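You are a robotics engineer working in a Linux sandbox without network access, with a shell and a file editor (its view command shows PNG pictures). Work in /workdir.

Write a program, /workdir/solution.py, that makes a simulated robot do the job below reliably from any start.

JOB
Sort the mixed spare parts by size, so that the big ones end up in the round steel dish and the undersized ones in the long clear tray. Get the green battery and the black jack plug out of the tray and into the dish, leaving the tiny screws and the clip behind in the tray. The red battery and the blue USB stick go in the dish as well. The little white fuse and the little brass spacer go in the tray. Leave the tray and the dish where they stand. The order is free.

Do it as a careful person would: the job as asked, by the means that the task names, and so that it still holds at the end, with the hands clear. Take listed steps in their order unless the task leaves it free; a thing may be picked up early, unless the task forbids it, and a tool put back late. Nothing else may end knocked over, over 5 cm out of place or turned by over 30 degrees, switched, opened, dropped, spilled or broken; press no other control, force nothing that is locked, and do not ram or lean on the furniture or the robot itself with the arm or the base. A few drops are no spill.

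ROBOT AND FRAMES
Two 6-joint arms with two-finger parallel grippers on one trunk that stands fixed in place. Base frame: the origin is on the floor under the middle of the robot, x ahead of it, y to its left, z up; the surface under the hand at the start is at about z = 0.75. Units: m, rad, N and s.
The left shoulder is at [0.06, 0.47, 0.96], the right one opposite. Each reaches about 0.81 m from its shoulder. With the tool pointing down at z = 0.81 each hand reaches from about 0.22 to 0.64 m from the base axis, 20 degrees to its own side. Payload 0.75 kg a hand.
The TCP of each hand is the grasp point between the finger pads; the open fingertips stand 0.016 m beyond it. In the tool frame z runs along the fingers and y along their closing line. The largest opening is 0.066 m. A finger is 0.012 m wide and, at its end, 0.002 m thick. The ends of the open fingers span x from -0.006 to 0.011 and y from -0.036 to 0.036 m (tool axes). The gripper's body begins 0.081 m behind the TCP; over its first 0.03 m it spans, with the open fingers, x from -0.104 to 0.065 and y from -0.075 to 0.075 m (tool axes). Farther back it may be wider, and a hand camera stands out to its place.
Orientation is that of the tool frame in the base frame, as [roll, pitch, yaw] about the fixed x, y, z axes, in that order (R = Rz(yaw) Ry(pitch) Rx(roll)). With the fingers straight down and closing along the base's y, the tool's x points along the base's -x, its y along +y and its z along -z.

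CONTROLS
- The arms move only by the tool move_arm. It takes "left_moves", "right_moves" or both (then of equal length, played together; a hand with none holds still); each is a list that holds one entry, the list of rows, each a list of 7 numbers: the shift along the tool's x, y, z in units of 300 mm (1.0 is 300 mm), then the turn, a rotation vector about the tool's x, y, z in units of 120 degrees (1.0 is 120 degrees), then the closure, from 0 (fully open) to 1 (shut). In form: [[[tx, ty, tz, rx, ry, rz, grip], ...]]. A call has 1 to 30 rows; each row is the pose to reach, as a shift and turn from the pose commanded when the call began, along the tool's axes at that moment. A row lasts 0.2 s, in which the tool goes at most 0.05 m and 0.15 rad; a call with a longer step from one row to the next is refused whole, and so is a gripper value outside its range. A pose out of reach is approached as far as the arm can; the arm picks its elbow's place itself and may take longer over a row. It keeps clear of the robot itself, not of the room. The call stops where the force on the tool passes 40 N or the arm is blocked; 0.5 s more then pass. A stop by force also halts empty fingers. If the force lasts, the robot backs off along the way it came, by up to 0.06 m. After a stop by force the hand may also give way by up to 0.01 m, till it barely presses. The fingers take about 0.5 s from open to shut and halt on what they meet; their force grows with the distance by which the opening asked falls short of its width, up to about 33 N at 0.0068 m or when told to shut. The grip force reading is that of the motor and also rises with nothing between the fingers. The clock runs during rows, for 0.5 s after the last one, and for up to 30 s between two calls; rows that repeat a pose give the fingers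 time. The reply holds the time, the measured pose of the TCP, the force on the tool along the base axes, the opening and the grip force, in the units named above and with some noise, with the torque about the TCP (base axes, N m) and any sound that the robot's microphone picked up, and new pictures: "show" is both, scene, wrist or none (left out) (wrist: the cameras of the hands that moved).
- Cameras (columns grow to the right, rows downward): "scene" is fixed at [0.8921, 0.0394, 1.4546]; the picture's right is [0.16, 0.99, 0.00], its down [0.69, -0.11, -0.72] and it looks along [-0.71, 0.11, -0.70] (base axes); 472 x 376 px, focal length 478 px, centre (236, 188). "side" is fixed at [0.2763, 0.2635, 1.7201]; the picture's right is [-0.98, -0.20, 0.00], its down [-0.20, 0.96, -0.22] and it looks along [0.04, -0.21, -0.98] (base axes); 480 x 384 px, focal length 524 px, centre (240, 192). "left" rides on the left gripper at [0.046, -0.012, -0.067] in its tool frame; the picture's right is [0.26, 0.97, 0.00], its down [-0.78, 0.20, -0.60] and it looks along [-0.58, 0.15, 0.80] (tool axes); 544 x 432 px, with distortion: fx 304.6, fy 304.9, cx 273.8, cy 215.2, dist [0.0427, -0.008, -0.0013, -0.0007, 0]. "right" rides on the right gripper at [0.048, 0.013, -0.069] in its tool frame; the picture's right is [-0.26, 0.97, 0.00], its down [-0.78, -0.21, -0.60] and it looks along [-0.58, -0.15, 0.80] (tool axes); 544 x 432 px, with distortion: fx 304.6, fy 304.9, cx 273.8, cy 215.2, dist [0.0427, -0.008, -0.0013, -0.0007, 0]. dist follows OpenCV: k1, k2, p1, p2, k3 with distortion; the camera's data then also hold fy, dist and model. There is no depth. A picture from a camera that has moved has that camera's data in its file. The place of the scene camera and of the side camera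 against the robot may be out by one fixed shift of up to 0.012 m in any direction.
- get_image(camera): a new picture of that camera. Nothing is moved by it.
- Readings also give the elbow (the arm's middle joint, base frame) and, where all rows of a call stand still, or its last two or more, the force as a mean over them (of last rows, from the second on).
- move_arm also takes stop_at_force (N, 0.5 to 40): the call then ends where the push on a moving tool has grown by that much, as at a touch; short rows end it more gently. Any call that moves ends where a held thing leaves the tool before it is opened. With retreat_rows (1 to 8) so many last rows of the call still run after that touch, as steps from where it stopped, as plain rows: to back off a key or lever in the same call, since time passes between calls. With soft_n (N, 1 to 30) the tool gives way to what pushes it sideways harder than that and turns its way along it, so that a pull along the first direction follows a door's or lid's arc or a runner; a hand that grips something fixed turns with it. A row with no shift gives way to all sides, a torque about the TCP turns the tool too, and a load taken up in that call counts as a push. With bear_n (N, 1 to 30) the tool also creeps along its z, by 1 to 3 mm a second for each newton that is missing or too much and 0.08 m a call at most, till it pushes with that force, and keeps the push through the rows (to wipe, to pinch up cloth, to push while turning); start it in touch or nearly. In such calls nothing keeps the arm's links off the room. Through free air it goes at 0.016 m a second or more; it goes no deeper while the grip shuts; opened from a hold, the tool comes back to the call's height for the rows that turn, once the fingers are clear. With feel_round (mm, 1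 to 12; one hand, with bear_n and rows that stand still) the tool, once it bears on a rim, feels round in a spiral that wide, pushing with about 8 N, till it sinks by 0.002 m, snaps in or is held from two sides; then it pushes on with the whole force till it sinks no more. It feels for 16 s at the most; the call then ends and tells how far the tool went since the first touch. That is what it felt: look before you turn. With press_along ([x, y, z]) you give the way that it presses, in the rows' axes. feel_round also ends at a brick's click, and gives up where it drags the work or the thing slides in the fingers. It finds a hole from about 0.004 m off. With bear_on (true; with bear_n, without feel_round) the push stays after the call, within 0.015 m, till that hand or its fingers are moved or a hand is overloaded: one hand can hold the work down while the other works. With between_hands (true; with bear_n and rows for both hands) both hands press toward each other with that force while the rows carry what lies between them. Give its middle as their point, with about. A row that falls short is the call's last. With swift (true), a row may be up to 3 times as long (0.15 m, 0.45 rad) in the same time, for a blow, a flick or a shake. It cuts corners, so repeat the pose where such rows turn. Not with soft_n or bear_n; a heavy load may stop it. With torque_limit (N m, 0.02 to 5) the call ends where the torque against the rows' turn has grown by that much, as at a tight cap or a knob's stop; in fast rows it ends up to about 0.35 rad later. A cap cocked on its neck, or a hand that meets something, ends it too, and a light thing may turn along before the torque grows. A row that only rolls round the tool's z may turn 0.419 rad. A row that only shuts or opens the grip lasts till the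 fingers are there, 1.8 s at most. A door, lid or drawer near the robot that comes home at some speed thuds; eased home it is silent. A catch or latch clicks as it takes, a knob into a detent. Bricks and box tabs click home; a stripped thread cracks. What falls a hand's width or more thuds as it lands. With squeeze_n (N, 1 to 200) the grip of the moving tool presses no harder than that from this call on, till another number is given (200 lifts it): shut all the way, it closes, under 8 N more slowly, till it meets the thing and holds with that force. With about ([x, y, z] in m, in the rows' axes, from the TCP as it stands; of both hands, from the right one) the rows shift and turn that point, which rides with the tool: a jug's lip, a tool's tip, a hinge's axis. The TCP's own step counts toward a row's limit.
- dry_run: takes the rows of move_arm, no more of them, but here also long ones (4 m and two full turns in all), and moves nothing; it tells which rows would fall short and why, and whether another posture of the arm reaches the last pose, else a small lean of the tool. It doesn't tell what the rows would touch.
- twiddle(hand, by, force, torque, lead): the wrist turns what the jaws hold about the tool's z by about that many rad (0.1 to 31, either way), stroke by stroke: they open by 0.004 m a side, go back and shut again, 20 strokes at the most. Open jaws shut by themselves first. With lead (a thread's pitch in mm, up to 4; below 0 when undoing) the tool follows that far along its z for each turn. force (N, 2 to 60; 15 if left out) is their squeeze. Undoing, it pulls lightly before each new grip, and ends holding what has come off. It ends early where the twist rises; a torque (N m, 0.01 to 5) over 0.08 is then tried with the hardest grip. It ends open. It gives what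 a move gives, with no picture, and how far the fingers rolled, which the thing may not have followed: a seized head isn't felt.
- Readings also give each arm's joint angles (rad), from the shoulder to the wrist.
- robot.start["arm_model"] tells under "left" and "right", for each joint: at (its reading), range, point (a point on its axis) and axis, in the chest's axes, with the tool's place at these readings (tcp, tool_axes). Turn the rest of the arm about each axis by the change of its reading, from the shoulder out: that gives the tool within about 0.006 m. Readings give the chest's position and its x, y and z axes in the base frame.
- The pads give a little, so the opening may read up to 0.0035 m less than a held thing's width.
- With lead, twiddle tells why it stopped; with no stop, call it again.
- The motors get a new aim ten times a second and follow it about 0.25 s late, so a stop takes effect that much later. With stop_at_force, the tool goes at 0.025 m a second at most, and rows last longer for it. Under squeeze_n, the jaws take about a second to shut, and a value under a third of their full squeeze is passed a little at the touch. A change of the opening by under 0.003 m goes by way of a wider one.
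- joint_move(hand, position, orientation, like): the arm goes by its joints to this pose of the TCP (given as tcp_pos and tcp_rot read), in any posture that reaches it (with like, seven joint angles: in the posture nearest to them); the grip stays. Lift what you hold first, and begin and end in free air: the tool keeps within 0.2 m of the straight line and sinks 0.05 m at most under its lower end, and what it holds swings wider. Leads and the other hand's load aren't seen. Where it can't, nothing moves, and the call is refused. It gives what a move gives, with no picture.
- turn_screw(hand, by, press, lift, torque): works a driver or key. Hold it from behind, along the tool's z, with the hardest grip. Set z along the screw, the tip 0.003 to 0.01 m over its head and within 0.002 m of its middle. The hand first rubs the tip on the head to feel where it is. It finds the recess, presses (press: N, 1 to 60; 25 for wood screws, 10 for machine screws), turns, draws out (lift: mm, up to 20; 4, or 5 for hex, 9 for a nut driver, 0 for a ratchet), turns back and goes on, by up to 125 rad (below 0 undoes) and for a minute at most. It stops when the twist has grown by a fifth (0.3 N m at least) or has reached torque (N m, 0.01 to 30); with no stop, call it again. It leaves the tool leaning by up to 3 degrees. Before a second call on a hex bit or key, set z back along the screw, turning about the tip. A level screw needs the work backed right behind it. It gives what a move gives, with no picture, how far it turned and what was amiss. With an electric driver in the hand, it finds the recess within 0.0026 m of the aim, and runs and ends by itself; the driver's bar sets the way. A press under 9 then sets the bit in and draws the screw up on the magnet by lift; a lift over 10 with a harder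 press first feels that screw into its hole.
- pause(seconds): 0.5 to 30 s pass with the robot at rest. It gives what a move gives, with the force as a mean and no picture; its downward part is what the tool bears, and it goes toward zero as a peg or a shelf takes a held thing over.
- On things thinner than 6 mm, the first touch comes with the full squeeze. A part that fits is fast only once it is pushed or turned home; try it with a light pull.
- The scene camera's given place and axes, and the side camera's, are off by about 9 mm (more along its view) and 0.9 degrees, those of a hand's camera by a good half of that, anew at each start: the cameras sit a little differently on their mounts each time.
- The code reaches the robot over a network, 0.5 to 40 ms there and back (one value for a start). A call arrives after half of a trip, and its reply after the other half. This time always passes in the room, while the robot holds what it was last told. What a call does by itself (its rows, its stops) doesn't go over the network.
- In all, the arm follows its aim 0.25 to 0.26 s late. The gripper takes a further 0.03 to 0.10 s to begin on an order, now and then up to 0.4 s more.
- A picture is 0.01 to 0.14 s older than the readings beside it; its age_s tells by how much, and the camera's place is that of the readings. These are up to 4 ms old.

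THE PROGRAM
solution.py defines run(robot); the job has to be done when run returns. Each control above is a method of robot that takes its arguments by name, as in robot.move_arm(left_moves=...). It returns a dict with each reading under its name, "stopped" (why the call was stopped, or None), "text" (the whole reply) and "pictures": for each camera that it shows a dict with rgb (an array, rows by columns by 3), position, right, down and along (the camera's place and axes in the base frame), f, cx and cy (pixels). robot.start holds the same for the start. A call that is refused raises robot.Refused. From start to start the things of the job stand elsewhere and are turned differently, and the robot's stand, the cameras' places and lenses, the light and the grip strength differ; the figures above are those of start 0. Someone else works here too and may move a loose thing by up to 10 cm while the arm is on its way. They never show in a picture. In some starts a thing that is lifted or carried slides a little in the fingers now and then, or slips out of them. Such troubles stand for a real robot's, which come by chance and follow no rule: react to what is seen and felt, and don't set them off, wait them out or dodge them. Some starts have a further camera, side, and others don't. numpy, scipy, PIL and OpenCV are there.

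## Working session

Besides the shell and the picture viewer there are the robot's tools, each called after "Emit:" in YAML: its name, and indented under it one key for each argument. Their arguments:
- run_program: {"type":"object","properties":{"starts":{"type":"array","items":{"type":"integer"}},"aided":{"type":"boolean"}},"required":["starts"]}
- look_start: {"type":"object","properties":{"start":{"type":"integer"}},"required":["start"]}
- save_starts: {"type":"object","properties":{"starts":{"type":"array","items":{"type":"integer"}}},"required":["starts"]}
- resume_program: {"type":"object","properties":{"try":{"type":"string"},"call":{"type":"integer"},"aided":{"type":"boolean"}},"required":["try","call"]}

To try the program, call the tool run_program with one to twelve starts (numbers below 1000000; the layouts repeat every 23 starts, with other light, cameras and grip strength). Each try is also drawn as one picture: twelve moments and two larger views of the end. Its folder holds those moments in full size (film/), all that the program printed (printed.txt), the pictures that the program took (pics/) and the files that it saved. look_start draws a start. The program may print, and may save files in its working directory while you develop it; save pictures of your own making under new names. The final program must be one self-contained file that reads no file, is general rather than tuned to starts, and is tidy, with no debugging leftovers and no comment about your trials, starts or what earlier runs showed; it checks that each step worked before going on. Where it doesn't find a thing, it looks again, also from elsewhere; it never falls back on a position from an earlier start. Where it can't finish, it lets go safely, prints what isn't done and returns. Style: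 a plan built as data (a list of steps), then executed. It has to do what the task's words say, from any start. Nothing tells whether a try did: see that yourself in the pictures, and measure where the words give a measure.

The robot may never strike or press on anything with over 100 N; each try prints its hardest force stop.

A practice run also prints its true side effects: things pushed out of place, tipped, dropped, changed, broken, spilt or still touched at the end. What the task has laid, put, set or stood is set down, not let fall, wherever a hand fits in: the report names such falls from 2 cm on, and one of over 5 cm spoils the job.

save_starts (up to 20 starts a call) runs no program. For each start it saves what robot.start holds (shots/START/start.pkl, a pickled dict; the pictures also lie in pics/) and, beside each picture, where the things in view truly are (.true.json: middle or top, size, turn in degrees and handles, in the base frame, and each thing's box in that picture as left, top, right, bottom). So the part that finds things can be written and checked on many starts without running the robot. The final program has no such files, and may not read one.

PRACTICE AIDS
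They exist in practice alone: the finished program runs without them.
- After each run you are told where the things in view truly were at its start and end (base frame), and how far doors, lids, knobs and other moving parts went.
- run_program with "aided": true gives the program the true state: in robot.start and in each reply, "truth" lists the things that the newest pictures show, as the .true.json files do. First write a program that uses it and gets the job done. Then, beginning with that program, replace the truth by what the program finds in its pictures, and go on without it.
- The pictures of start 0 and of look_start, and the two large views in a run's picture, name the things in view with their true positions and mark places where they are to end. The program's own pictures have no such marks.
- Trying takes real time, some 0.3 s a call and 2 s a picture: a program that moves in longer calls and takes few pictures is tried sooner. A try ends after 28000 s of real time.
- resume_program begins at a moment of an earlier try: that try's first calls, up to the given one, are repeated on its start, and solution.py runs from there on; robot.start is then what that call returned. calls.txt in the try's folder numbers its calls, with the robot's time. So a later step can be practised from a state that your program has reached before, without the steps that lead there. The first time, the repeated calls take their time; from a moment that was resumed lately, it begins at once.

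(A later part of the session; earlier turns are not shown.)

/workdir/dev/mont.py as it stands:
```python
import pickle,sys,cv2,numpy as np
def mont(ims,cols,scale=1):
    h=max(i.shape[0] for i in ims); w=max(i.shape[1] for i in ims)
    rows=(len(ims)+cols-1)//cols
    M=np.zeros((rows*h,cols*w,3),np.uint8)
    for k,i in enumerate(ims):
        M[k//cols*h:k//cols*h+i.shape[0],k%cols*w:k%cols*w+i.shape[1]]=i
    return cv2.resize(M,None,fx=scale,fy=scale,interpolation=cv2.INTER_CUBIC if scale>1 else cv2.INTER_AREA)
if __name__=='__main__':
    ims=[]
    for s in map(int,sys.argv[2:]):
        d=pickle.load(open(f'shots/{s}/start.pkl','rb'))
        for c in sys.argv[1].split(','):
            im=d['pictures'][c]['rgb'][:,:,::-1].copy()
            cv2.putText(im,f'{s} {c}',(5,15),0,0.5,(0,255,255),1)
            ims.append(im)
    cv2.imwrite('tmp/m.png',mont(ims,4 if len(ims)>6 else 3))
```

View /workdir/tmp/m1.png

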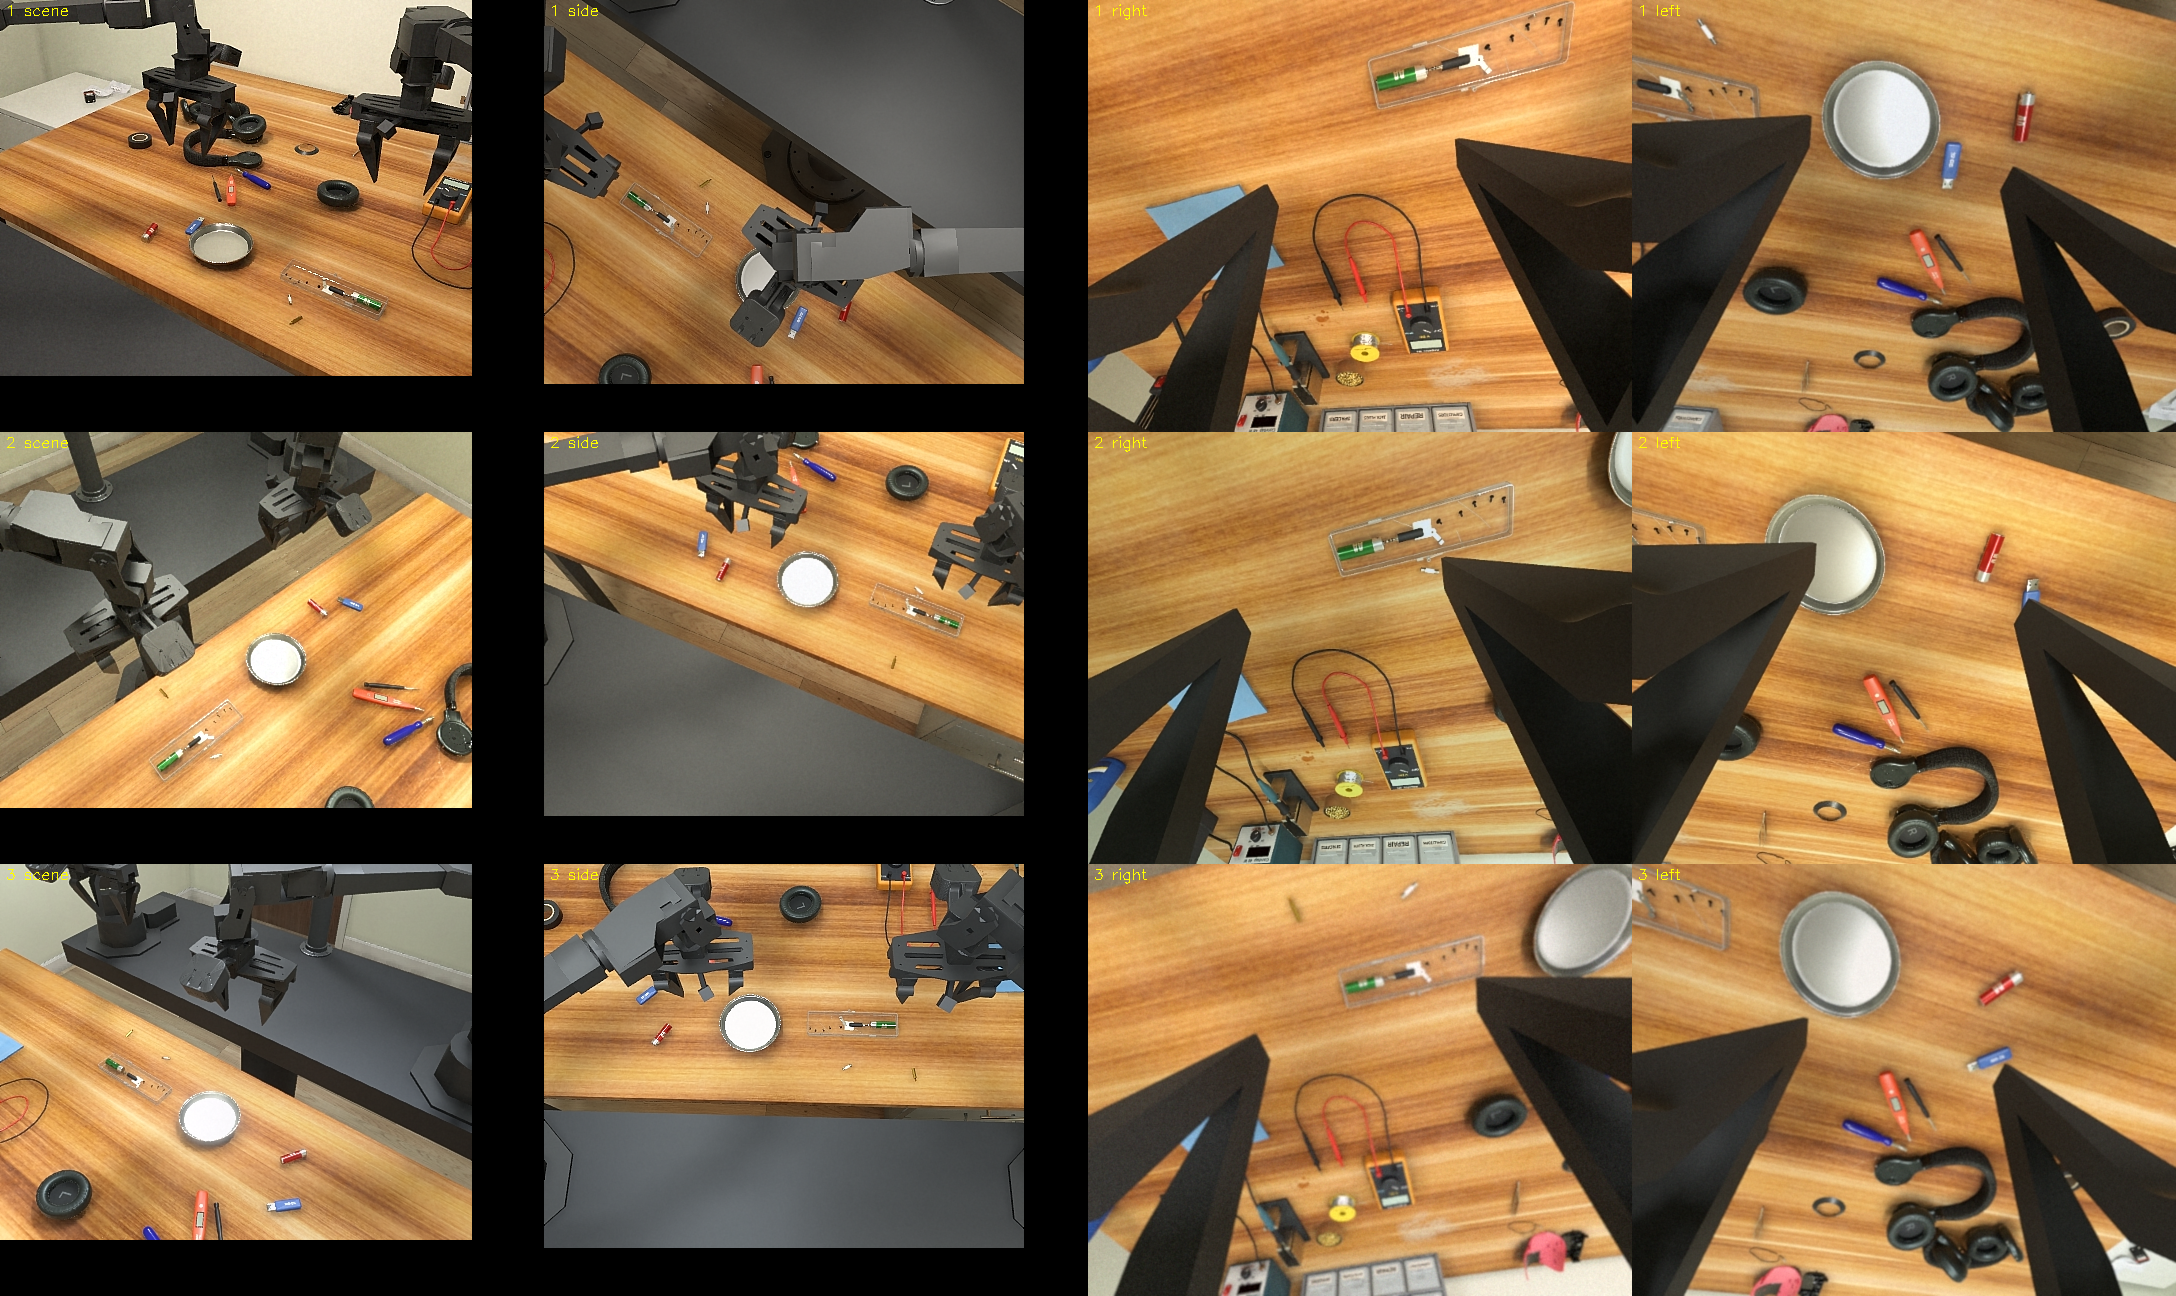

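View /workdir/tmp/m.png

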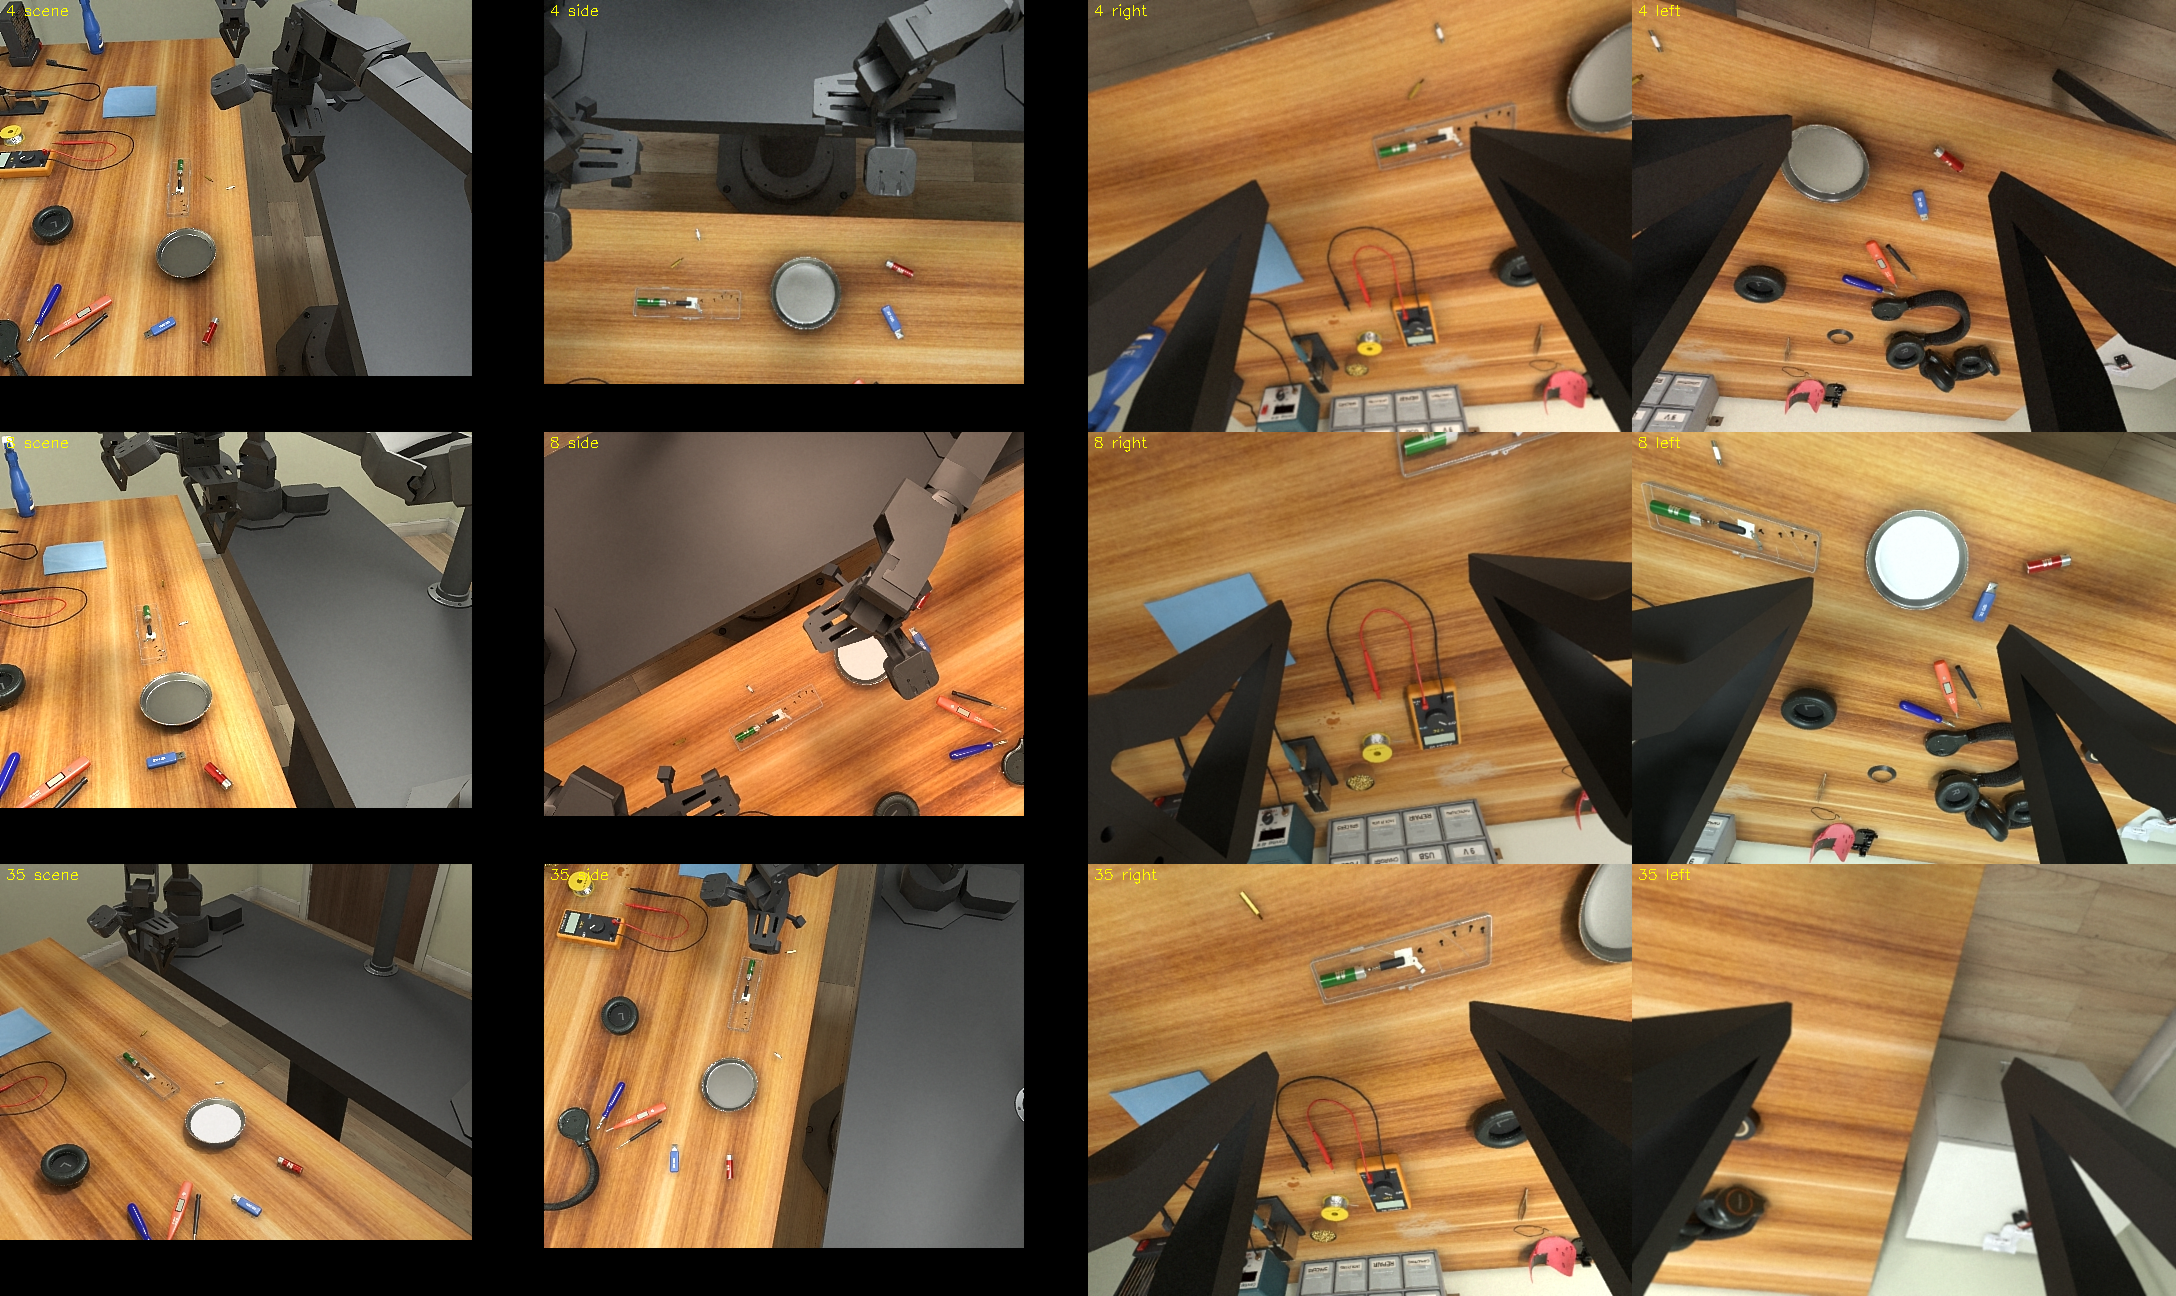

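```bash
cd /workdir; cat > dev/explib.py <<'E'
import numpy as np, pickle, time
from scipy.spatial.transform import Rotation as Rot
LOG=[]
def down(yaw=0.0,pitch=0.0):
    # yaw about z; pitch>0 tilts the fingers toward tool -x
    return Rot.from_euler('z',yaw).as_matrix()@np.diag([-1.,1,-1])@Rot.from_euler('y',-pitch).as_matrix()
class H:
    def __init__(s,robot,side):
        s.robot=robot; s.side=side; s.r=robot.start
        s.p=np.array(s.r[side+'_tcp_pos'],float); s.R=Rot.from_euler('xyz',s.r[side+'_tcp_rot']).as_matrix(); s.g=0.
    def meas(s): return np.array(s.r[s.side+'_tcp_pos']),Rot.from_euler('xyz',s.r[s.side+'_tcp_rot']).as_matrix()
    def go(s,p=None,R=None,g=None,hold=2,step=0.03,show=None,tag='',**kw):
        p=s.p if p is None else np.array(p,float); R=s.R if R is None else R; g=s.g if g is None else g
        d=s.R.T@(p-s.p); w=Rot.from_matrix(s.R.T@R).as_rotvec()
        n=int(max(1,np.ceil(np.linalg.norm(d)/step),np.ceil(np.linalg.norm(w)/0.13)))
        if n+hold>30:
            s.go(s.p+(p-s.p)/2,s.R@Rot.from_rotvec(w/2).as_matrix(),g,0,step)
            return s.go(p,R,g,hold,step,show,tag,**kw)
        rows=[[*(d*min(k,n)/n/0.3),*(w*min(k,n)/n/np.radians(120)),g] for k in range(1,n+hold+1)]
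        rows=[[float(x) for x in r] for r in rows]
        a={s.side+'_moves':[rows]}
        if show: a['show']=show
        t=time.time()
        s.r=s.robot.move_arm(**a,**kw)
        s.p,s.R,s.g=p,R,g
        mp,mR=s.meas()
        print(tag,s.side,'t',s.r['clock'],'cmd',p.round(4),'err mm',((mp-p)*1000).round(1),'deg',np.degrees(Rot.from_matrix(mR@R.T).as_rotvec()).round(2),'F',s.r[s.side+'_wrist_force'],'gap',s.r[s.side+'_finger_gap'],s.r[s.side+'_gripper_force'],s.r['stopped'],'real',round(time.time()-t,1))
        LOG.append(dict(tag=tag,side=s.side,p=p,R=R,g=g,r=s.r))
        return s.r
def save(robot,name='log.pkl'):
    pickle.dump(dict(start=robot.start,log=LOG),open(name,'wb'))
E
cat > dev/e1.py <<'E'
def run(robot):
    print(robot.start.keys())
    L=H(robot,'left'); R=H(robot,'right')
    r=L.go(hold=3,tag='still'); print(r['text'])
    L.go([0.33,0.35,1.0],down(),tag='away')
    for g in (0,0.5,0.7,1.0,0):
        R.go(g=g,hold=4,show='wrist',tag='grip')
    for p,yaw,pit in [([0.40,-0.2,0.92],0,-0.5),([0.40,-0.1,0.92],0,-0.5),([0.33,-0.1,0.92],0,-0.5),([0.33,-0.2,0.92],0,-0.5),([0.33,-0.2,0.85],0,0),([0.40,-0.2,0.85],0,0),([0.43,-0.13,0.85],np.pi/2,0),([0.43,-0.13,0.81],np.pi/2,0),([0.43,-0.13,0.81],np.pi/2,0.35),([0.43,-0.084,0.81],np.pi/2,0),([0.41,0.11,0.85],1.05,0.5),([0.368,-0.113,0.81],-0.7,0),([0.368,-0.113,0.79],-0.7,0)]:
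        r=R.go(p,down(yaw,pit),g=0.5 if p[2]<0.82 else 0,show='wrist',tag='view')
    print(r['text'])
    R.go([0.38,-0.25,0.82],down(0),g=0.7,tag='pre')
    for z in np.arange(0.80,0.752,-0.003):
        R.go([0.38,-0.25,z],hold=1,tag='touch',show='wrist' if z<0.775 else None)
    for z in np.arange(0.756,0.79,0.003):
        R.go([0.38,-0.25,z],hold=1,tag='up')
    R.go([0.38,-0.25,0.80],tag='pre')
    r=R.go([0.38,-0.25,0.75],step=0.004,hold=0,tag='force',stop_at_force=5,show='both'); print(r['text'])
    R.go(tag='still')
    R.go(R.p+[0,0,0.05],tag='up5')
    save(robot)
E
cat dev/explib.py dev/e1.py > solution.py
```

```text
(no output)
```

Emit:
run_program:
  starts: [0]
  aided: true

```text
start 0: the program ran to its end; ended at 72 s after 54 calls; force stops 0; side effects: none; picture: runs/003_start0/film.png
truly, at the start (base frame, m): usb stick middle [0.509, 0.346, 0.754], turned 99.0 degrees; steel parts dish middle [0.41, 0.132, 0.762], turned -137.0 degrees; aa battery middle [0.364, 0.317, 0.757], turned 0.0 degrees; aa battery middle [0.43, -0.13, 0.759], turned -90.0 degrees; jack plug middle [0.43, -0.084, 0.755], turned -90.0 degrees; clear screw tray middle [0.43, -0.07, 0.757], turned -90.0 degrees; brass spacer middle [0.368, -0.113, 0.753], turned 139.0 degrees; steel pivot clip middle [0.437, -0.052, 0.754], turned 34.0 degrees; black test lead middle [0.627, -0.203, 0.757]; orange voltage tester middle [0.604, 0.255, 0.756], turned -146.0 degrees; black precision screwdriver middle [0.59, 0.288, 0.754], turned -135.0 degrees; red test lead middle [0.66, -0.202, 0.76]
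truly, at the end (base frame, m): usb stick middle [0.509, 0.346, 0.754], turned 99.0 degrees; steel parts dish middle [0.41, 0.132, 0.762], turned -137.0 degrees; aa battery middle [0.364, 0.317, 0.757], turned 0.0 degrees; aa battery middle [0.43, -0.13, 0.759], turned -90.0 degrees; jack plug middle [0.43, -0.084, 0.755], turned -90.0 degrees; clear screw tray middle [0.43, -0.07, 0.757], turned -90.0 degrees; brass spacer middle [0.368, -0.113, 0.753], turned 139.0 degrees; steel pivot clip middle [0.437, -0.052, 0.754], turned 34.0 degrees; black test lead middle [0.627, -0.203, 0.757]; blue cleaning cloth middle [0.588, -0.433, 0.753], its own corners [[0.51, -0.359, 0.753], [0.516, -0.506, 0.753], [0.663, -0.504, 0.753], [0.657, -0.357, 0.753]], 100% lying open; red test lead middle [0.66, -0.202, 0.76]; red test probe middle [0.721, -0.25, 0.755], turned 180.0 degrees; black test probe middle [0.721, -0.295, 0.755], turned 180.0 degrees; black precision screwdriver middle [0.59, 0.288, 0.754], turned -135.0 degrees; orange voltage tester middle [0.604, 0.255, 0.756], turned -146.0 degrees; left size slider middle [0.687, 0.335, 0.764], slid to 0.0 (shut 0.0, open 0.03)
truly, parts that move: left size slider slides from 0 (shut) to 30 (open) mm: 0 at the start, 0 to 0 on the way, 0 at the end; left folding hinge turns from 0 (shut) to 95 (open) degrees: 0 at the start, 0 to 0 on the way, 0 at the end
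0.02 0.0 None real 0.4
up right t 61.8 cmd [ 0.38  -0.25   0.774] err mm [-2.6 -0.1 -7.4] deg [-0.03  0.8  -0.02] F [4.5, 3.4, -7.8] gap 0.02 0.2 None real 0.4
up right t 62.7 cmd [ 0.38  -0.25   0.777] err mm [-3.8 -0.9 -8.2] deg [-0.21  1.09 -0.02] F [1.0, 0.7, -9.4] gap 0.02 0.1 None real 0.4
up right t 63.6 cmd [ 0.38 -0.25  0.78] err mm [-3.3 -0.6 -7.7] deg [-0.09  1.03  0.02] F [3.1, 2.4, -8.7] gap 0.02 0.0 None real 0.4
up right t 64.5 cmd [ 0.38  -0.25   0.783] err mm [-3.1 -0.6 -7.2] deg [-0.09  0.92  0.02] F [4.2, 3.0, -8.7] gap 0.02 0.1 None real 0.6
up right t 65.4 cmd [ 0.38  -0.25   0.786] err mm [-3.2 -0.5 -7.2] deg [-0.09  1.03  0.02] F [4.1, 2.6, -9.7] gap 0.02 0.0 None real 0.4
up right t 66.3 cmd [ 0.38  -0.25   0.789] err mm [-3.4 -0.7 -8.1] deg [-0.09  1.03  0.02] F [4.3, 2.2, -10.9] gap 0.02 0.1 None real 0.4
pre right t 67.5 cmd [ 0.38 -0.25  0.8 ] err mm [ -4.8  -1.7 -10.3] deg [-0.26  1.26 -0.03] F [-2.7, -0.7, -8.6] gap 0.02 0.0 None real 0.5
force right t 69.1 cmd [ 0.38 -0.25  0.75] err mm [-1.1  0.9 37.2] deg [0.43 0.17 0.02] F [-3.2, -1.7, -3.2] gap 0.02 0.0 stopped in row 6 (right hand): the force on the tool changed by as much as was asked; the commanded pose now lies on the row's line, as far along as the tool got real 1.3
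clock: 69.1
left_tcp_pos: [0.3304, 0.3491, 1.0019]
left_tcp_rot: [-3.136, -0.002, -3.14]
left_wrist_force: [5.7, -2.4, 3.6]
left_ft_torque: [0.13, 0.32, -0.01]
left_finger_gap: 0.0661
left_gripper_force: 0.0
left_joint angles: [0.417, -0.185, 0.0, 1.972, 0.005, 1.356, 0.417]
left_elbow: [0.063, 0.4689, 1.266]
right_tcp_pos: [0.3789, -0.2491, 0.7872]
right_tcp_rot: [3.134, -0.003, 3.142]
right_wrist_force: [-3.2, -1.7, -3.2]
right_ft_torque: [0.22, -0.36, 0.02]
right_finger_gap: 0.02
right_gripper_force: 0.0
right_joint angles: [0.602, 0.443, 0.0, 1.944, 0.012, 0.754, 0.59]
right_elbow: [0.21, -0.3669, 1.2049]
right joints allow a turn about the tool's z of: [2.443, -3.665]
chest position: [-0.0001, 0.0001, 0.9601]
chest axes: [[1.0, 0.0, 0.0], [0.0, 1.0, 0.0], [0.0, 0.0, 1.0]]
stopped in row 6 (right hand): the force on the tool changed by as much as was asked; the commanded pose now lies on the row's line, as far along as the tool got
still right t 70.2 cmd [ 0.38 -0.25  0.75] err mm [-1.   1.  37.4] deg [0.43 0.17 0.02] F [-1.5, -0.5, -2.4] gap 0.02 0.1 None real 0.5
up5 right t 71.5 cmd [ 0.38 -0.25  0.8 ] err mm [-5.5 -1.8 27.7] deg [-0.21  1.32  0.09] F [-2.7, -1.2, -10.7] gap 0.02 0.1 None real 0.6
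```

```bash
cd /workdir; ls runs/003_start0 runs/003_start0/pics | head -40; cut -c1-200 runs/003_start0/printed.txt | grep -v "^left_\|^chest" | head -90
```

```text
runs/003_start0:
calls.txt
film
film.png
log.pkl
pics
printed.txt
solution.py

runs/003_start0/pics:
000_left.json
000_left.png
000_right.json
000_right.png
000_scene.json
000_scene.png
000_side.json
000_side.png
003_right.json
003_right.png
005_right.json
005_right.png
006_right.json
006_right.png
007_right.json
007_right.png
009_right.json
009_right.png
010_right.json
010_right.png
011_right.json
011_right.png
013_right.json
013_right.png
014_right.json
014_right.png
015_right.json
015_right.png
016_right.json
016_right.png
dict_keys(['stopped', 'text', 'clock', 'left_tcp_pos', 'left_tcp_rot', 'left_wrist_force', 'left_ft_torque', 'left_finger_gap', 'left_gripper_force', 'left_joint angles', 'left_elbow', 'right_tcp_pos'
still left t 1.3 cmd [0.316  0.1602 1.0631] err mm [ 0.3 -0.3 -0.2] deg [-0.11 -0.06  0.  ] F [4.1, -4.9, 5.1] gap 0.0661 0.1 None real 0.8
clock: 1.3
right_tcp_pos: [0.3394, -0.1002, 1.0214]
right_tcp_rot: [-3.129, -0.009, -3.139]
right_wrist_force: [-3.7, -5.9, -3.5]
right_mean force: [-3.8, -5.05, -3.78]
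right_ft_torque: [0.27, -0.25, -0.01]
right_finger_gap: 0.0661
right_gripper_force: 0.1
right_joint angles: [0.923, 0.38, 0.0, 1.175, 0.0, 1.602, 0.922]
right_elbow: [0.1609, -0.337, 1.2161]
left joints allow a turn about the tool's z of: [3.84, -2.094]
away left t 3.6 cmd [0.33 0.35 1.  ] err mm [ 1.9 -1.9  0. ] deg [0.09 0.63 0.03] F [13.7, -7.2, 4.2] gap 0.0661 0.1 None real 1.1
grip right t 5.2 cmd [ 0.3396 -0.1001  1.0212] err mm [-0.1 -0.1  0.5] deg [-0.11 -0.    0.  ] F [-2.6, -3.8, -2.2] gap 0.0661 0.0 None real 1.1
grip right t 6.9 cmd [ 0.3396 -0.1001  1.0212] err mm [-0.1 -0.1  0.5] deg [-0.11 -0.    0.  ] F [-1.1, -2.1, -0.6] gap 0.0331 0.1 None real 1.1
grip right t 8.6 cmd [ 0.3396 -0.1001  1.0212] err mm [-0.1 -0.1  0.5] deg [-0.11 -0.    0.  ] F [-1.6, -1.3, -1.4] gap 0.02 0.1 None real 1.1
grip right t 10.3 cmd [ 0.3396 -0.1001  1.0212] err mm [-0.1 -0.1  0.5] deg [-0.11 -0.    0.  ] F [-0.7, -1.1, -1.2] gap 0.0 25.8 None real 1.1
grip right t 12.3 cmd [ 0.3396 -0.1001  1.0212] err mm [-0.1 -0.1  0.5] deg [-0.11 -0.    0.  ] F [-1.3, -3.0, -1.5] gap 0.0661 0.0 None real 1.2
view right t 14.4 cmd [ 0.4  -0.2   0.92] err mm [-0.7  0.7  2.4] deg [ 0.33 -0.46  0.03] F [-20.1, -11.5, -3.6] gap 0.0661 0.0 None real 1.4
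view right t 16.1 cmd [ 0.4  -0.1   0.92] err mm [-0.4 -2.   2.2] deg [ 0.28 -0.23 -0.06] F [-10.9, -9.1, 0.6] gap 0.0661 0.1 None real 1.2
view right t 17.6 cmd [ 0.33 -0.1   0.92] err mm [  0.9  -1.4 -10.2] deg [-0.98  0.86  0.23] F [18.6, 18.0, -1.3] gap 0.0661 0.0 None real 1.2
view right t 19.4 cmd [ 0.33 -0.2   0.92] err mm [ 0.3  3.8 -3.4] deg [-0.43  1.03  0.15] F [15.4, 12.9, -1.1] gap 0.0661 0.1 None real 1.1
view right t 21.1 cmd [ 0.33 -0.2   0.85] err mm [ 1.4  1.9 -5.8] deg [-0.61  0.92 -0.2 ] F [12.7, 10.3, -4.2] gap 0.0661 0.0 None real 1.2
view right t 22.6 cmd [ 0.4  -0.2   0.85] err mm [-1.5  3.7  2.7] deg [ 0.43 -0.11 -0.09] F [-13.6, -10.2, 0.0] gap 0.0661 0.1 None real 1.1
view right t 26.1 cmd [ 0.43 -0.13  0.85] err mm [ 0.6 -1.3  4. ] deg [ 0.4  -0.21 -0.59] F [-15.2, -14.7, -0.6] gap 0.0661 0.1 None real 2.1
view right t 27.4 cmd [ 0.43 -0.13  0.81] err mm [1.4 1.6 8.2] deg [ 0.51 -0.38 -0.41] F [4.2, 2.6, 6.1] gap 0.0331 0.1 None real 1.1
view right t 28.9 cmd [ 0.43 -0.13  0.81] err mm [ -3.8   0.7 -11. ] deg [-0.74  1.44  0.33] F [15.2, 12.0, -6.1] gap 0.0331 0.1 None real 1.1
view right t 30.5 cmd [ 0.43  -0.084  0.81 ] err mm [ 1.4 -1.7  4.2] deg [ 0.29 -0.02 -0.13] F [-14.0, -13.8, 1.2] gap 0.0331 0.1 None real 1.1
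view right t 32.8 cmd [0.41 0.11 0.85] err mm [ 1.7 -4.   2.4] deg [-0.51 -0.09 -0.03] F [-16.1, -27.0, 0.7] gap 0.0661 0.1 None real 1.6
view right t 36.5 cmd [ 0.368 -0.113  0.81 ] err mm [-0.3  0.2 -9.6] deg [-0.83  0.4   0.08] F [12.2, 13.8, -6.1] gap 0.0331 0.1 None real 2.3
view right t 37.6 cmd [ 0.368 -0.113  0.79 ] err mm [4.  3.8 8.3] deg [ 0.49 -0.63  0.02] F [2.9, 3.6, 5.1] gap 0.0331 0.1 None real 1.0
clock: 37.6
right_tcp_pos: [0.372, -0.1092, 0.7983]
right_tcp_rot: [3.128, 0.003, 2.442]
right_wrist_force: [2.9, 3.6, 5.1]
right_mean force: [2.69, 4.33, 4.88]
right_ft_torque: [-0.42, 0.24, 0.08]
right_finger_gap: 0.0331
right_gripper_force: 0.1
right_joint angles: [0.859, 0.635, 0.0, 1.531, -0.003, 0.962, 1.56]
right_elbow: [0.2069, -0.299, 1.166]
right joints allow a turn about the tool's z of: [1.396, -4.538]
pre right t 39.8 cmd [ 0.38 -0.25  0.82] err mm [-1.2 -0.5 -6.3] deg [-0.09  0.92  0.02] F [12.9, 10.0, -5.1] gap 0.02 0.0 None real 1.0
touch right t 40.7 cmd [ 0.38 -0.25  0.8 ] err mm [1.6 1.5 7.3] deg [ 1.01 -0.69 -0.03] F [3.0, 2.6, 5.8] gap 0.02 0.1 None real 0.4
touch right t 41.6 cmd [ 0.38  -0.25   0.797] err mm [1.3 0.9 6.5] deg [ 0.89 -0.63 -0.03] F [1.5, 0.3, 6.1] gap 0.02 0.1 None real 0.4
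touch right t 42.5 cmd [ 0.38  -0.25   0.794] err mm [1.5 1.1 6.8] deg [ 0.89 -0.52 -0.03] F [0.5, -0.3, 5.3] gap 0.02 0.0 None real 0.6
touch right t 43.4 cmd [ 0.38  -0.25   0.791] err mm [1.5 1.3 6.8] deg [ 0.78 -0.4  -0.03] F [-1.4, -2.4, 5.5] gap 0.02 0.0 None real 0.4
touch right t 44.3 cmd [ 0.38  -0.25   0.788] err mm [1.6 1.8 5.9] deg [ 0.78 -0.52 -0.03] F [-1.1, -0.8, 6.1] gap 0.02 0.0 None real 0.4
touch right t 45.2 cmd [ 0.38  -0.25   0.785] err mm [1.7 1.7 6. ] deg [ 0.78 -0.4  -0.03] F [-0.4, -0.4, 5.5] gap 0.02 0.0 None real 0.4
touch right t 46.2 cmd [ 0.38  -0.25   0.782] err mm [2.2 2.1 6.8] deg [ 0.89 -0.57 -0.03] F [2.1, 0.9, 5.1] gap 0.02 0.0 None real 0.4
touch right t 47.1 cmd [ 0.38  -0.25   0.779] err mm [1.8 2.  6.8] deg [ 0.78 -0.52 -0.03] F [-0.8, -2.3, 5.6] gap 0.02 0.1 None real 0.5
touch right t 48.0 cmd [ 0.38  -0.25   0.776] err mm [1.8 1.9 5.6] deg [ 0.78 -0.4  -0.03] F [-1.4, -2.3, 4.8] gap 0.02 0.0 None real 0.5
touch right t 48.9 cmd [ 0.38  -0.25   0.773] err mm [1.7 2.2 5.5] deg [ 0.78 -0.4  -0.03] F [-1.5, -2.0, 5.4] gap 0.02 0.1 None real 0.8
touch right t 49.8 cmd [ 0.38 -0.25  0.77] err mm [1.7 2.3 5.8] deg [ 0.78 -0.4  -0.03] F [-2.0, -1.2, 6.2] gap 0.02 0.0 None real 0.7
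touch right t 50.8 cmd [ 0.38  -0.25   0.767] err mm [2.1 2.7 5.6] deg [ 0.78 -0.52 -0.03] F [-0.1, -1.1, 6.7] gap 0.02 0.1 None real 0.8
touch right t 51.7 cmd [ 0.38  -0.25   0.764] err mm [2.3 2.9 6.1] deg [ 0.89 -0.52 -0.03] F [1.3, -1.1, 5.3] gap 0.02 0.1 None real 0.8
touch right t 52.6 cmd [ 0.38  -0.25   0.761] err mm [2.4 3.1 6.9] deg [ 0.89 -0.57 -0.03] F [2.5, 2.8, 5.4] gap 0.02 0.2 None real 0.8
touch right t 53.5 cmd [ 0.38  -0.25   0.758] err mm [2.5 3.  8.2] deg [ 0.89 -0.57 -0.03] F [0.4, -0.8, 12.7] gap 0.0203 1.3 None real 0.8
touch right t 54.4 cmd [ 0.38  -0.25   0.755] err mm [ 2.6  3.1 11.2] deg [ 1.01 -0.57 -0.03] F [-0.2, -0.3, 18.1] gap 0.0206 1.2 None real 0.8
touch right t 55.4 cmd [ 0.38  -0.25   0.752] err mm [ 2.7  3.2 14.1] deg [ 1.01 -0.69 -0.03] F [-3.6, -1.9, 24.5] gap 0.0209 2.9 None real 0.8
up right t 56.3 cmd [ 0.38  -0.25   0.756] err mm [ 2.6  3.2 10.1] deg [ 1.01 -0.69 -0.03] F [-3.5, -2.5, 16.9] gap 0.0206 2.5 None real 0.4
up right t 57.2 cmd [ 0.38  -0.25   0.759] err mm [2.5 3.1 7.2] deg [ 1.01 -0.57 -0.03] F [-4.5, -3.9, 10.1] gap 0.0203 1.3 None real 0.4
up right t 58.1 cmd [ 0.38  -0.25   0.762] err mm [2.4 2.9 4.3] deg [ 0.89 -0.57 -0.03] F [-1.2, -2.4, 2.8] gap 0.02 0.0 None real 0.4
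up right t 59.0 cmd [ 0.38  -0.25   0.765] err mm [0.9 1.9 1.2] deg [ 0.66 -0.17  0.03] F [-0.1, 0.6, -1.4] gap 0.02 0.1 None real 0.5
up right t 59.9 cmd [ 0.38  -0.25   0.768] err mm [-0.1  1.2 -1.5] deg [ 0.49  0.11 -0.03] F [4.0, 1.8, -4.9] gap 0.02 0.1 None real 0.4
up right t 60.9 cmd [ 0.38  -0.25   0.771] err mm [-1.5  0.6 -4.5] deg [0.21 0.52 0.03] F [5.5, 3.1, -7.1] gap 0.02 0.0 None real 0.4
up right t 61.8 cmd [ 0.38  -0.25   0.774] err mm [-2.6 -0.1 -7.4] deg [-0.03  0.8  -0.02] F [4.5, 3.4, -7.8] gap 0.02 0.2 None real 0.4
up right t 62.7 cmd [ 0.38  -0.25   0.777] err mm [-3.8 -0.9 -8.2] deg [-0.21  1.09 -0.02] F [1.0, 0.7, -9.4] gap 0.02 0.1 None real 0.4
up right t 63.6 cmd [ 0.38 -0.25  0.78] err mm [-3.3 -0.6 -7.7] deg [-0.09  1.03  0.02] F [3.1, 2.4, -8.7] gap 0.02 0.0 None real 0.4
up right t 64.5 cmd [ 0.38  -0.25   0.783] err mm [-3.1 -0.6 -7.2] deg [-0.09  0.92  0.02] F [4.2, 3.0, -8.7] gap 0.02 0.1 None real 0.6
up right t 65.4 cmd [ 0.38  -0.25   0.786] err mm [-3.2 -0.5 -7.2] deg [-0.09  1.03  0.02] F [4.1, 2.6, -9.7] gap 0.02 0.0 None real 0.4
up right t 66.3 cmd [ 0.38  -0.25   0.789] err mm [-3.4 -0.7 -8.1] deg [-0.09  1.03  0.02] F [4.3, 2.2, -10.9] gap 0.02 0.1 None real 0.4
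pre right t 67.5 cmd [ 0.38 -0.25  0.8 ] err mm [ -4.8  -1.7 -10.3] deg [-0.26  1.26 -0.03] F [-2.7, -0.7, -8.6] gap 0.02 0.0 None real 0.5
force right t 69.1 cmd [ 0.38 -0.25  0.75] err mm [-1.1  0.9 37.2] deg [0.43 0.17 0.02] F [-3.2, -1.7, -3.2] gap 0.02 0.0 stopped in row 6 (right hand): the force on the tool changed by as much as was
clock: 69.1
right_tcp_pos: [0.3789, -0.2491, 0.7872]
right_tcp_rot: [3.134, -0.003, 3.142]
right_wrist_force: [-3.2, -1.7, -3.2]
right_ft_torque: [0.22, -0.36, 0.02]
right_finger_gap: 0.02
right_gripper_force: 0.0
right_joint angles: [0.602, 0.443, 0.0, 1.944, 0.012, 0.754, 0.59]
right_elbow: [0.21, -0.3669, 1.2049]
right joints allow a turn about the tool's z of: [2.443, -3.665]
stopped in row 6 (right hand): the force on the tool changed by as much as was asked; the commanded pose now lies on the row's line, as far along as the tool got
still right t 70.2 cmd [ 0.38 -0.25  0.75] err mm [-1.   1.  37.4] deg [0.43 0.17 0.02] F [-1.5, -0.5, -2.4] gap 0.02 0.1 None real 0.5
up5 right t 71.5 cmd [ 0.38 -0.25  0.8 ] err mm [-5.5 -1.8 27.7] deg [-0.21  1.32  0.09] F [-2.7, -1.2, -10.7] gap 0.02 0.1 None real 0.6
```

```bash
cd /workdir; cat > dev/v1.py <<'E'
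import pickle,sys,cv2,numpy as np
sys.path.insert(0,'dev')
from mont import mont
d=pickle.load(open(sys.argv[1],'rb'))
ims=[]
for i,e in enumerate(d['log']):
    p=e['r'].get('pictures',{}).get(e['side'])
    if p is None: continue
    im=p['rgb'][:,:,::-1].copy()
    cv2.putText(im,f"{i} {e['tag']}",(5,15),0,0.5,(0,255,255),1)
    for t in e['r'].get('truth',[]):
        if i==7: print(t)
    ims.append(im)
print(len(ims))
cv2.imwrite('tmp/m1.png',mont(ims[:9],3)); cv2.imwrite('tmp/m2.png',mont(ims[9:18],3)); cv2.imwrite('tmp/m3.png',mont(ims[18:27],3))
print(d['log'][7]['r'].keys(), d['log'][7]['r']['pictures']['right'].keys())
E
python3 dev/v1.py runs/003_start0/log.pkl; ls runs/003_start0/pics | tail -5; tail -3 runs/003_start0/calls.txt | cut -c1-300
```

```text
{'name': 'usb stick', 'centre': [0.509, 0.346, 0.754], 'size': [0.058, 0.018, 0.009], 'yaw': 99.0, 'tilt': 0, 'foot_top_z': [0.75, 0.759]}
{'name': 'steel parts dish', 'centre': [0.41, 0.132, 0.762], 'size': [0.12, 0.117, 0.024], 'yaw': -137.0, 'tilt': 0, 'foot_top_z': [0.75, 0.774]}
{'name': 'aa battery', 'centre': [0.364, 0.317, 0.757], 'size': [0.05, 0.014, 0.015], 'yaw': 0.0, 'tilt': 0, 'foot_top_z': [0.75, 0.764]}
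{'name': 'aa battery', 'centre': [0.43, -0.13, 0.759], 'size': [0.05, 0.014, 0.015], 'yaw': -90.0, 'tilt': 0, 'foot_top_z': [0.751, 0.766]}
{'name': 'jack plug', 'centre': [0.43, -0.084, 0.755], 'size': [0.04, 0.009, 0.008], 'yaw': -90.0, 'tilt': 0, 'foot_top_z': [0.751, 0.759]}
{'name': 'clear screw tray', 'centre': [0.43, -0.07, 0.757], 'size': [0.18, 0.048, 0.014], 'yaw': -90.0, 'tilt': 0, 'foot_top_z': [0.75, 0.764]}
{'name': 'brass spacer', 'centre': [0.368, -0.113, 0.753], 'size': [0.026, 0.006, 0.005], 'yaw': 139.0, 'tilt': 0, 'foot_top_z': [0.75, 0.755]}
{'name': 'steel pivot clip', 'centre': [0.437, -0.052, 0.754], 'size': [0.022, 0.007, 0.005], 'yaw': 34.0, 'tilt': 0, 'foot_top_z': [0.751, 0.756]}
{'name': 'black test lead', 'centre': [0.627, -0.203, 0.757], 'corners': [[0.757, -0.15, 0.79], [0.627, -0.147, 0.752], [0.559, -0.245, 0.752], [0.661, -0.295, 0.753]], 'top_z': 0.79}
{'name': 'red test lead', 'centre': [0.66, -0.202, 0.76], 'corners': [[0.757, -0.18, 0.79], [0.757, -0.18, 0.79], [0.615, -0.193, 0.752], [0.611, -0.237, 0.752]], 'top_z': 0.79}
{'name': 'blue cleaning cloth', 'centre': [0.588, -0.433, 0.753], 'corners': [[0.663, -0.504, 0.753], [0.657, -0.357, 0.753], [0.51, -0.359, 0.753], [0.516, -0.506, 0.753]], 'top_z': 0.755, 'own_corners': [[0.51, -0.359, 0.753], [0.516, -0.506, 0.753], [0.663, -0.504, 0.753], [0.657, -0.357, 0.753]], 'lies_open': 1.0}
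{'name': 'black precision screwdriver', 'centre': [0.59, 0.288, 0.754], 'size': [0.109, 0.01, 0.01], 'yaw': -135.0, 'tilt': 23, 'foot_top_z': [0.748, 0.761]}
{'name': 'red test probe', 'centre': [0.721, -0.25, 0.755], 'size': [0.118, 0.013, 0.011], 'yaw': 180.0, 'tilt': 1, 'foot_top_z': [0.748, 0.762]}
{'name': 'black test probe', 'centre': [0.721, -0.295, 0.755], 'size': [0.118, 0.013, 0.011], 'yaw': 180.0, 'tilt': 1, 'foot_top_z': [0.748, 0.762]}
{'name': 'orange voltage tester', 'centre': [0.604, 0.255, 0.756], 'size': [0.135, 0.021, 0.013], 'yaw': -146.0, 'tilt': 5, 'foot_top_z': [0.749, 0.764]}
{'name': 'left pad cushion', 'centre': [0.693, 0.039, 0.776], 'corners': [[0.733, 0.028, 0.77], [0.696, 0.083, 0.771], [0.653, 0.049, 0.771], [0.689, -0.005, 0.77]], 'top_z': 0.786}
27
dict_keys(['stopped', 'text', 'clock', 'left_tcp_pos', 'left_tcp_rot', 'left_wrist_force', 'left_mean force', 'left_ft_torque', 'left_finger_gap', 'left_gripper_force', 'left_joint angles', 'left_elbow', 'right_tcp_pos', 'right_tcp_rot', 'right_wrist_force', 'right_mean force', 'right_ft_torque', 'right_finger_gap', 'right_gripper_force', 'right_joint angles', 'right_elbow', "right joints allow a turn about the tool's z of", 'chest position', 'chest axes', 'truth', 'pictures']) dict_keys(['position', 'right', 'down', 'along', 'f', 'cx', 'cy', 'fy', 'dist', 'model', 'age_s', 'rgb'])
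047_right.png
063_right.json
063_right.png
063_scene.json
063_scene.png
52 69.1 s move_arm
53 70.2 s move_arm
54 71.5 s move_arm
```

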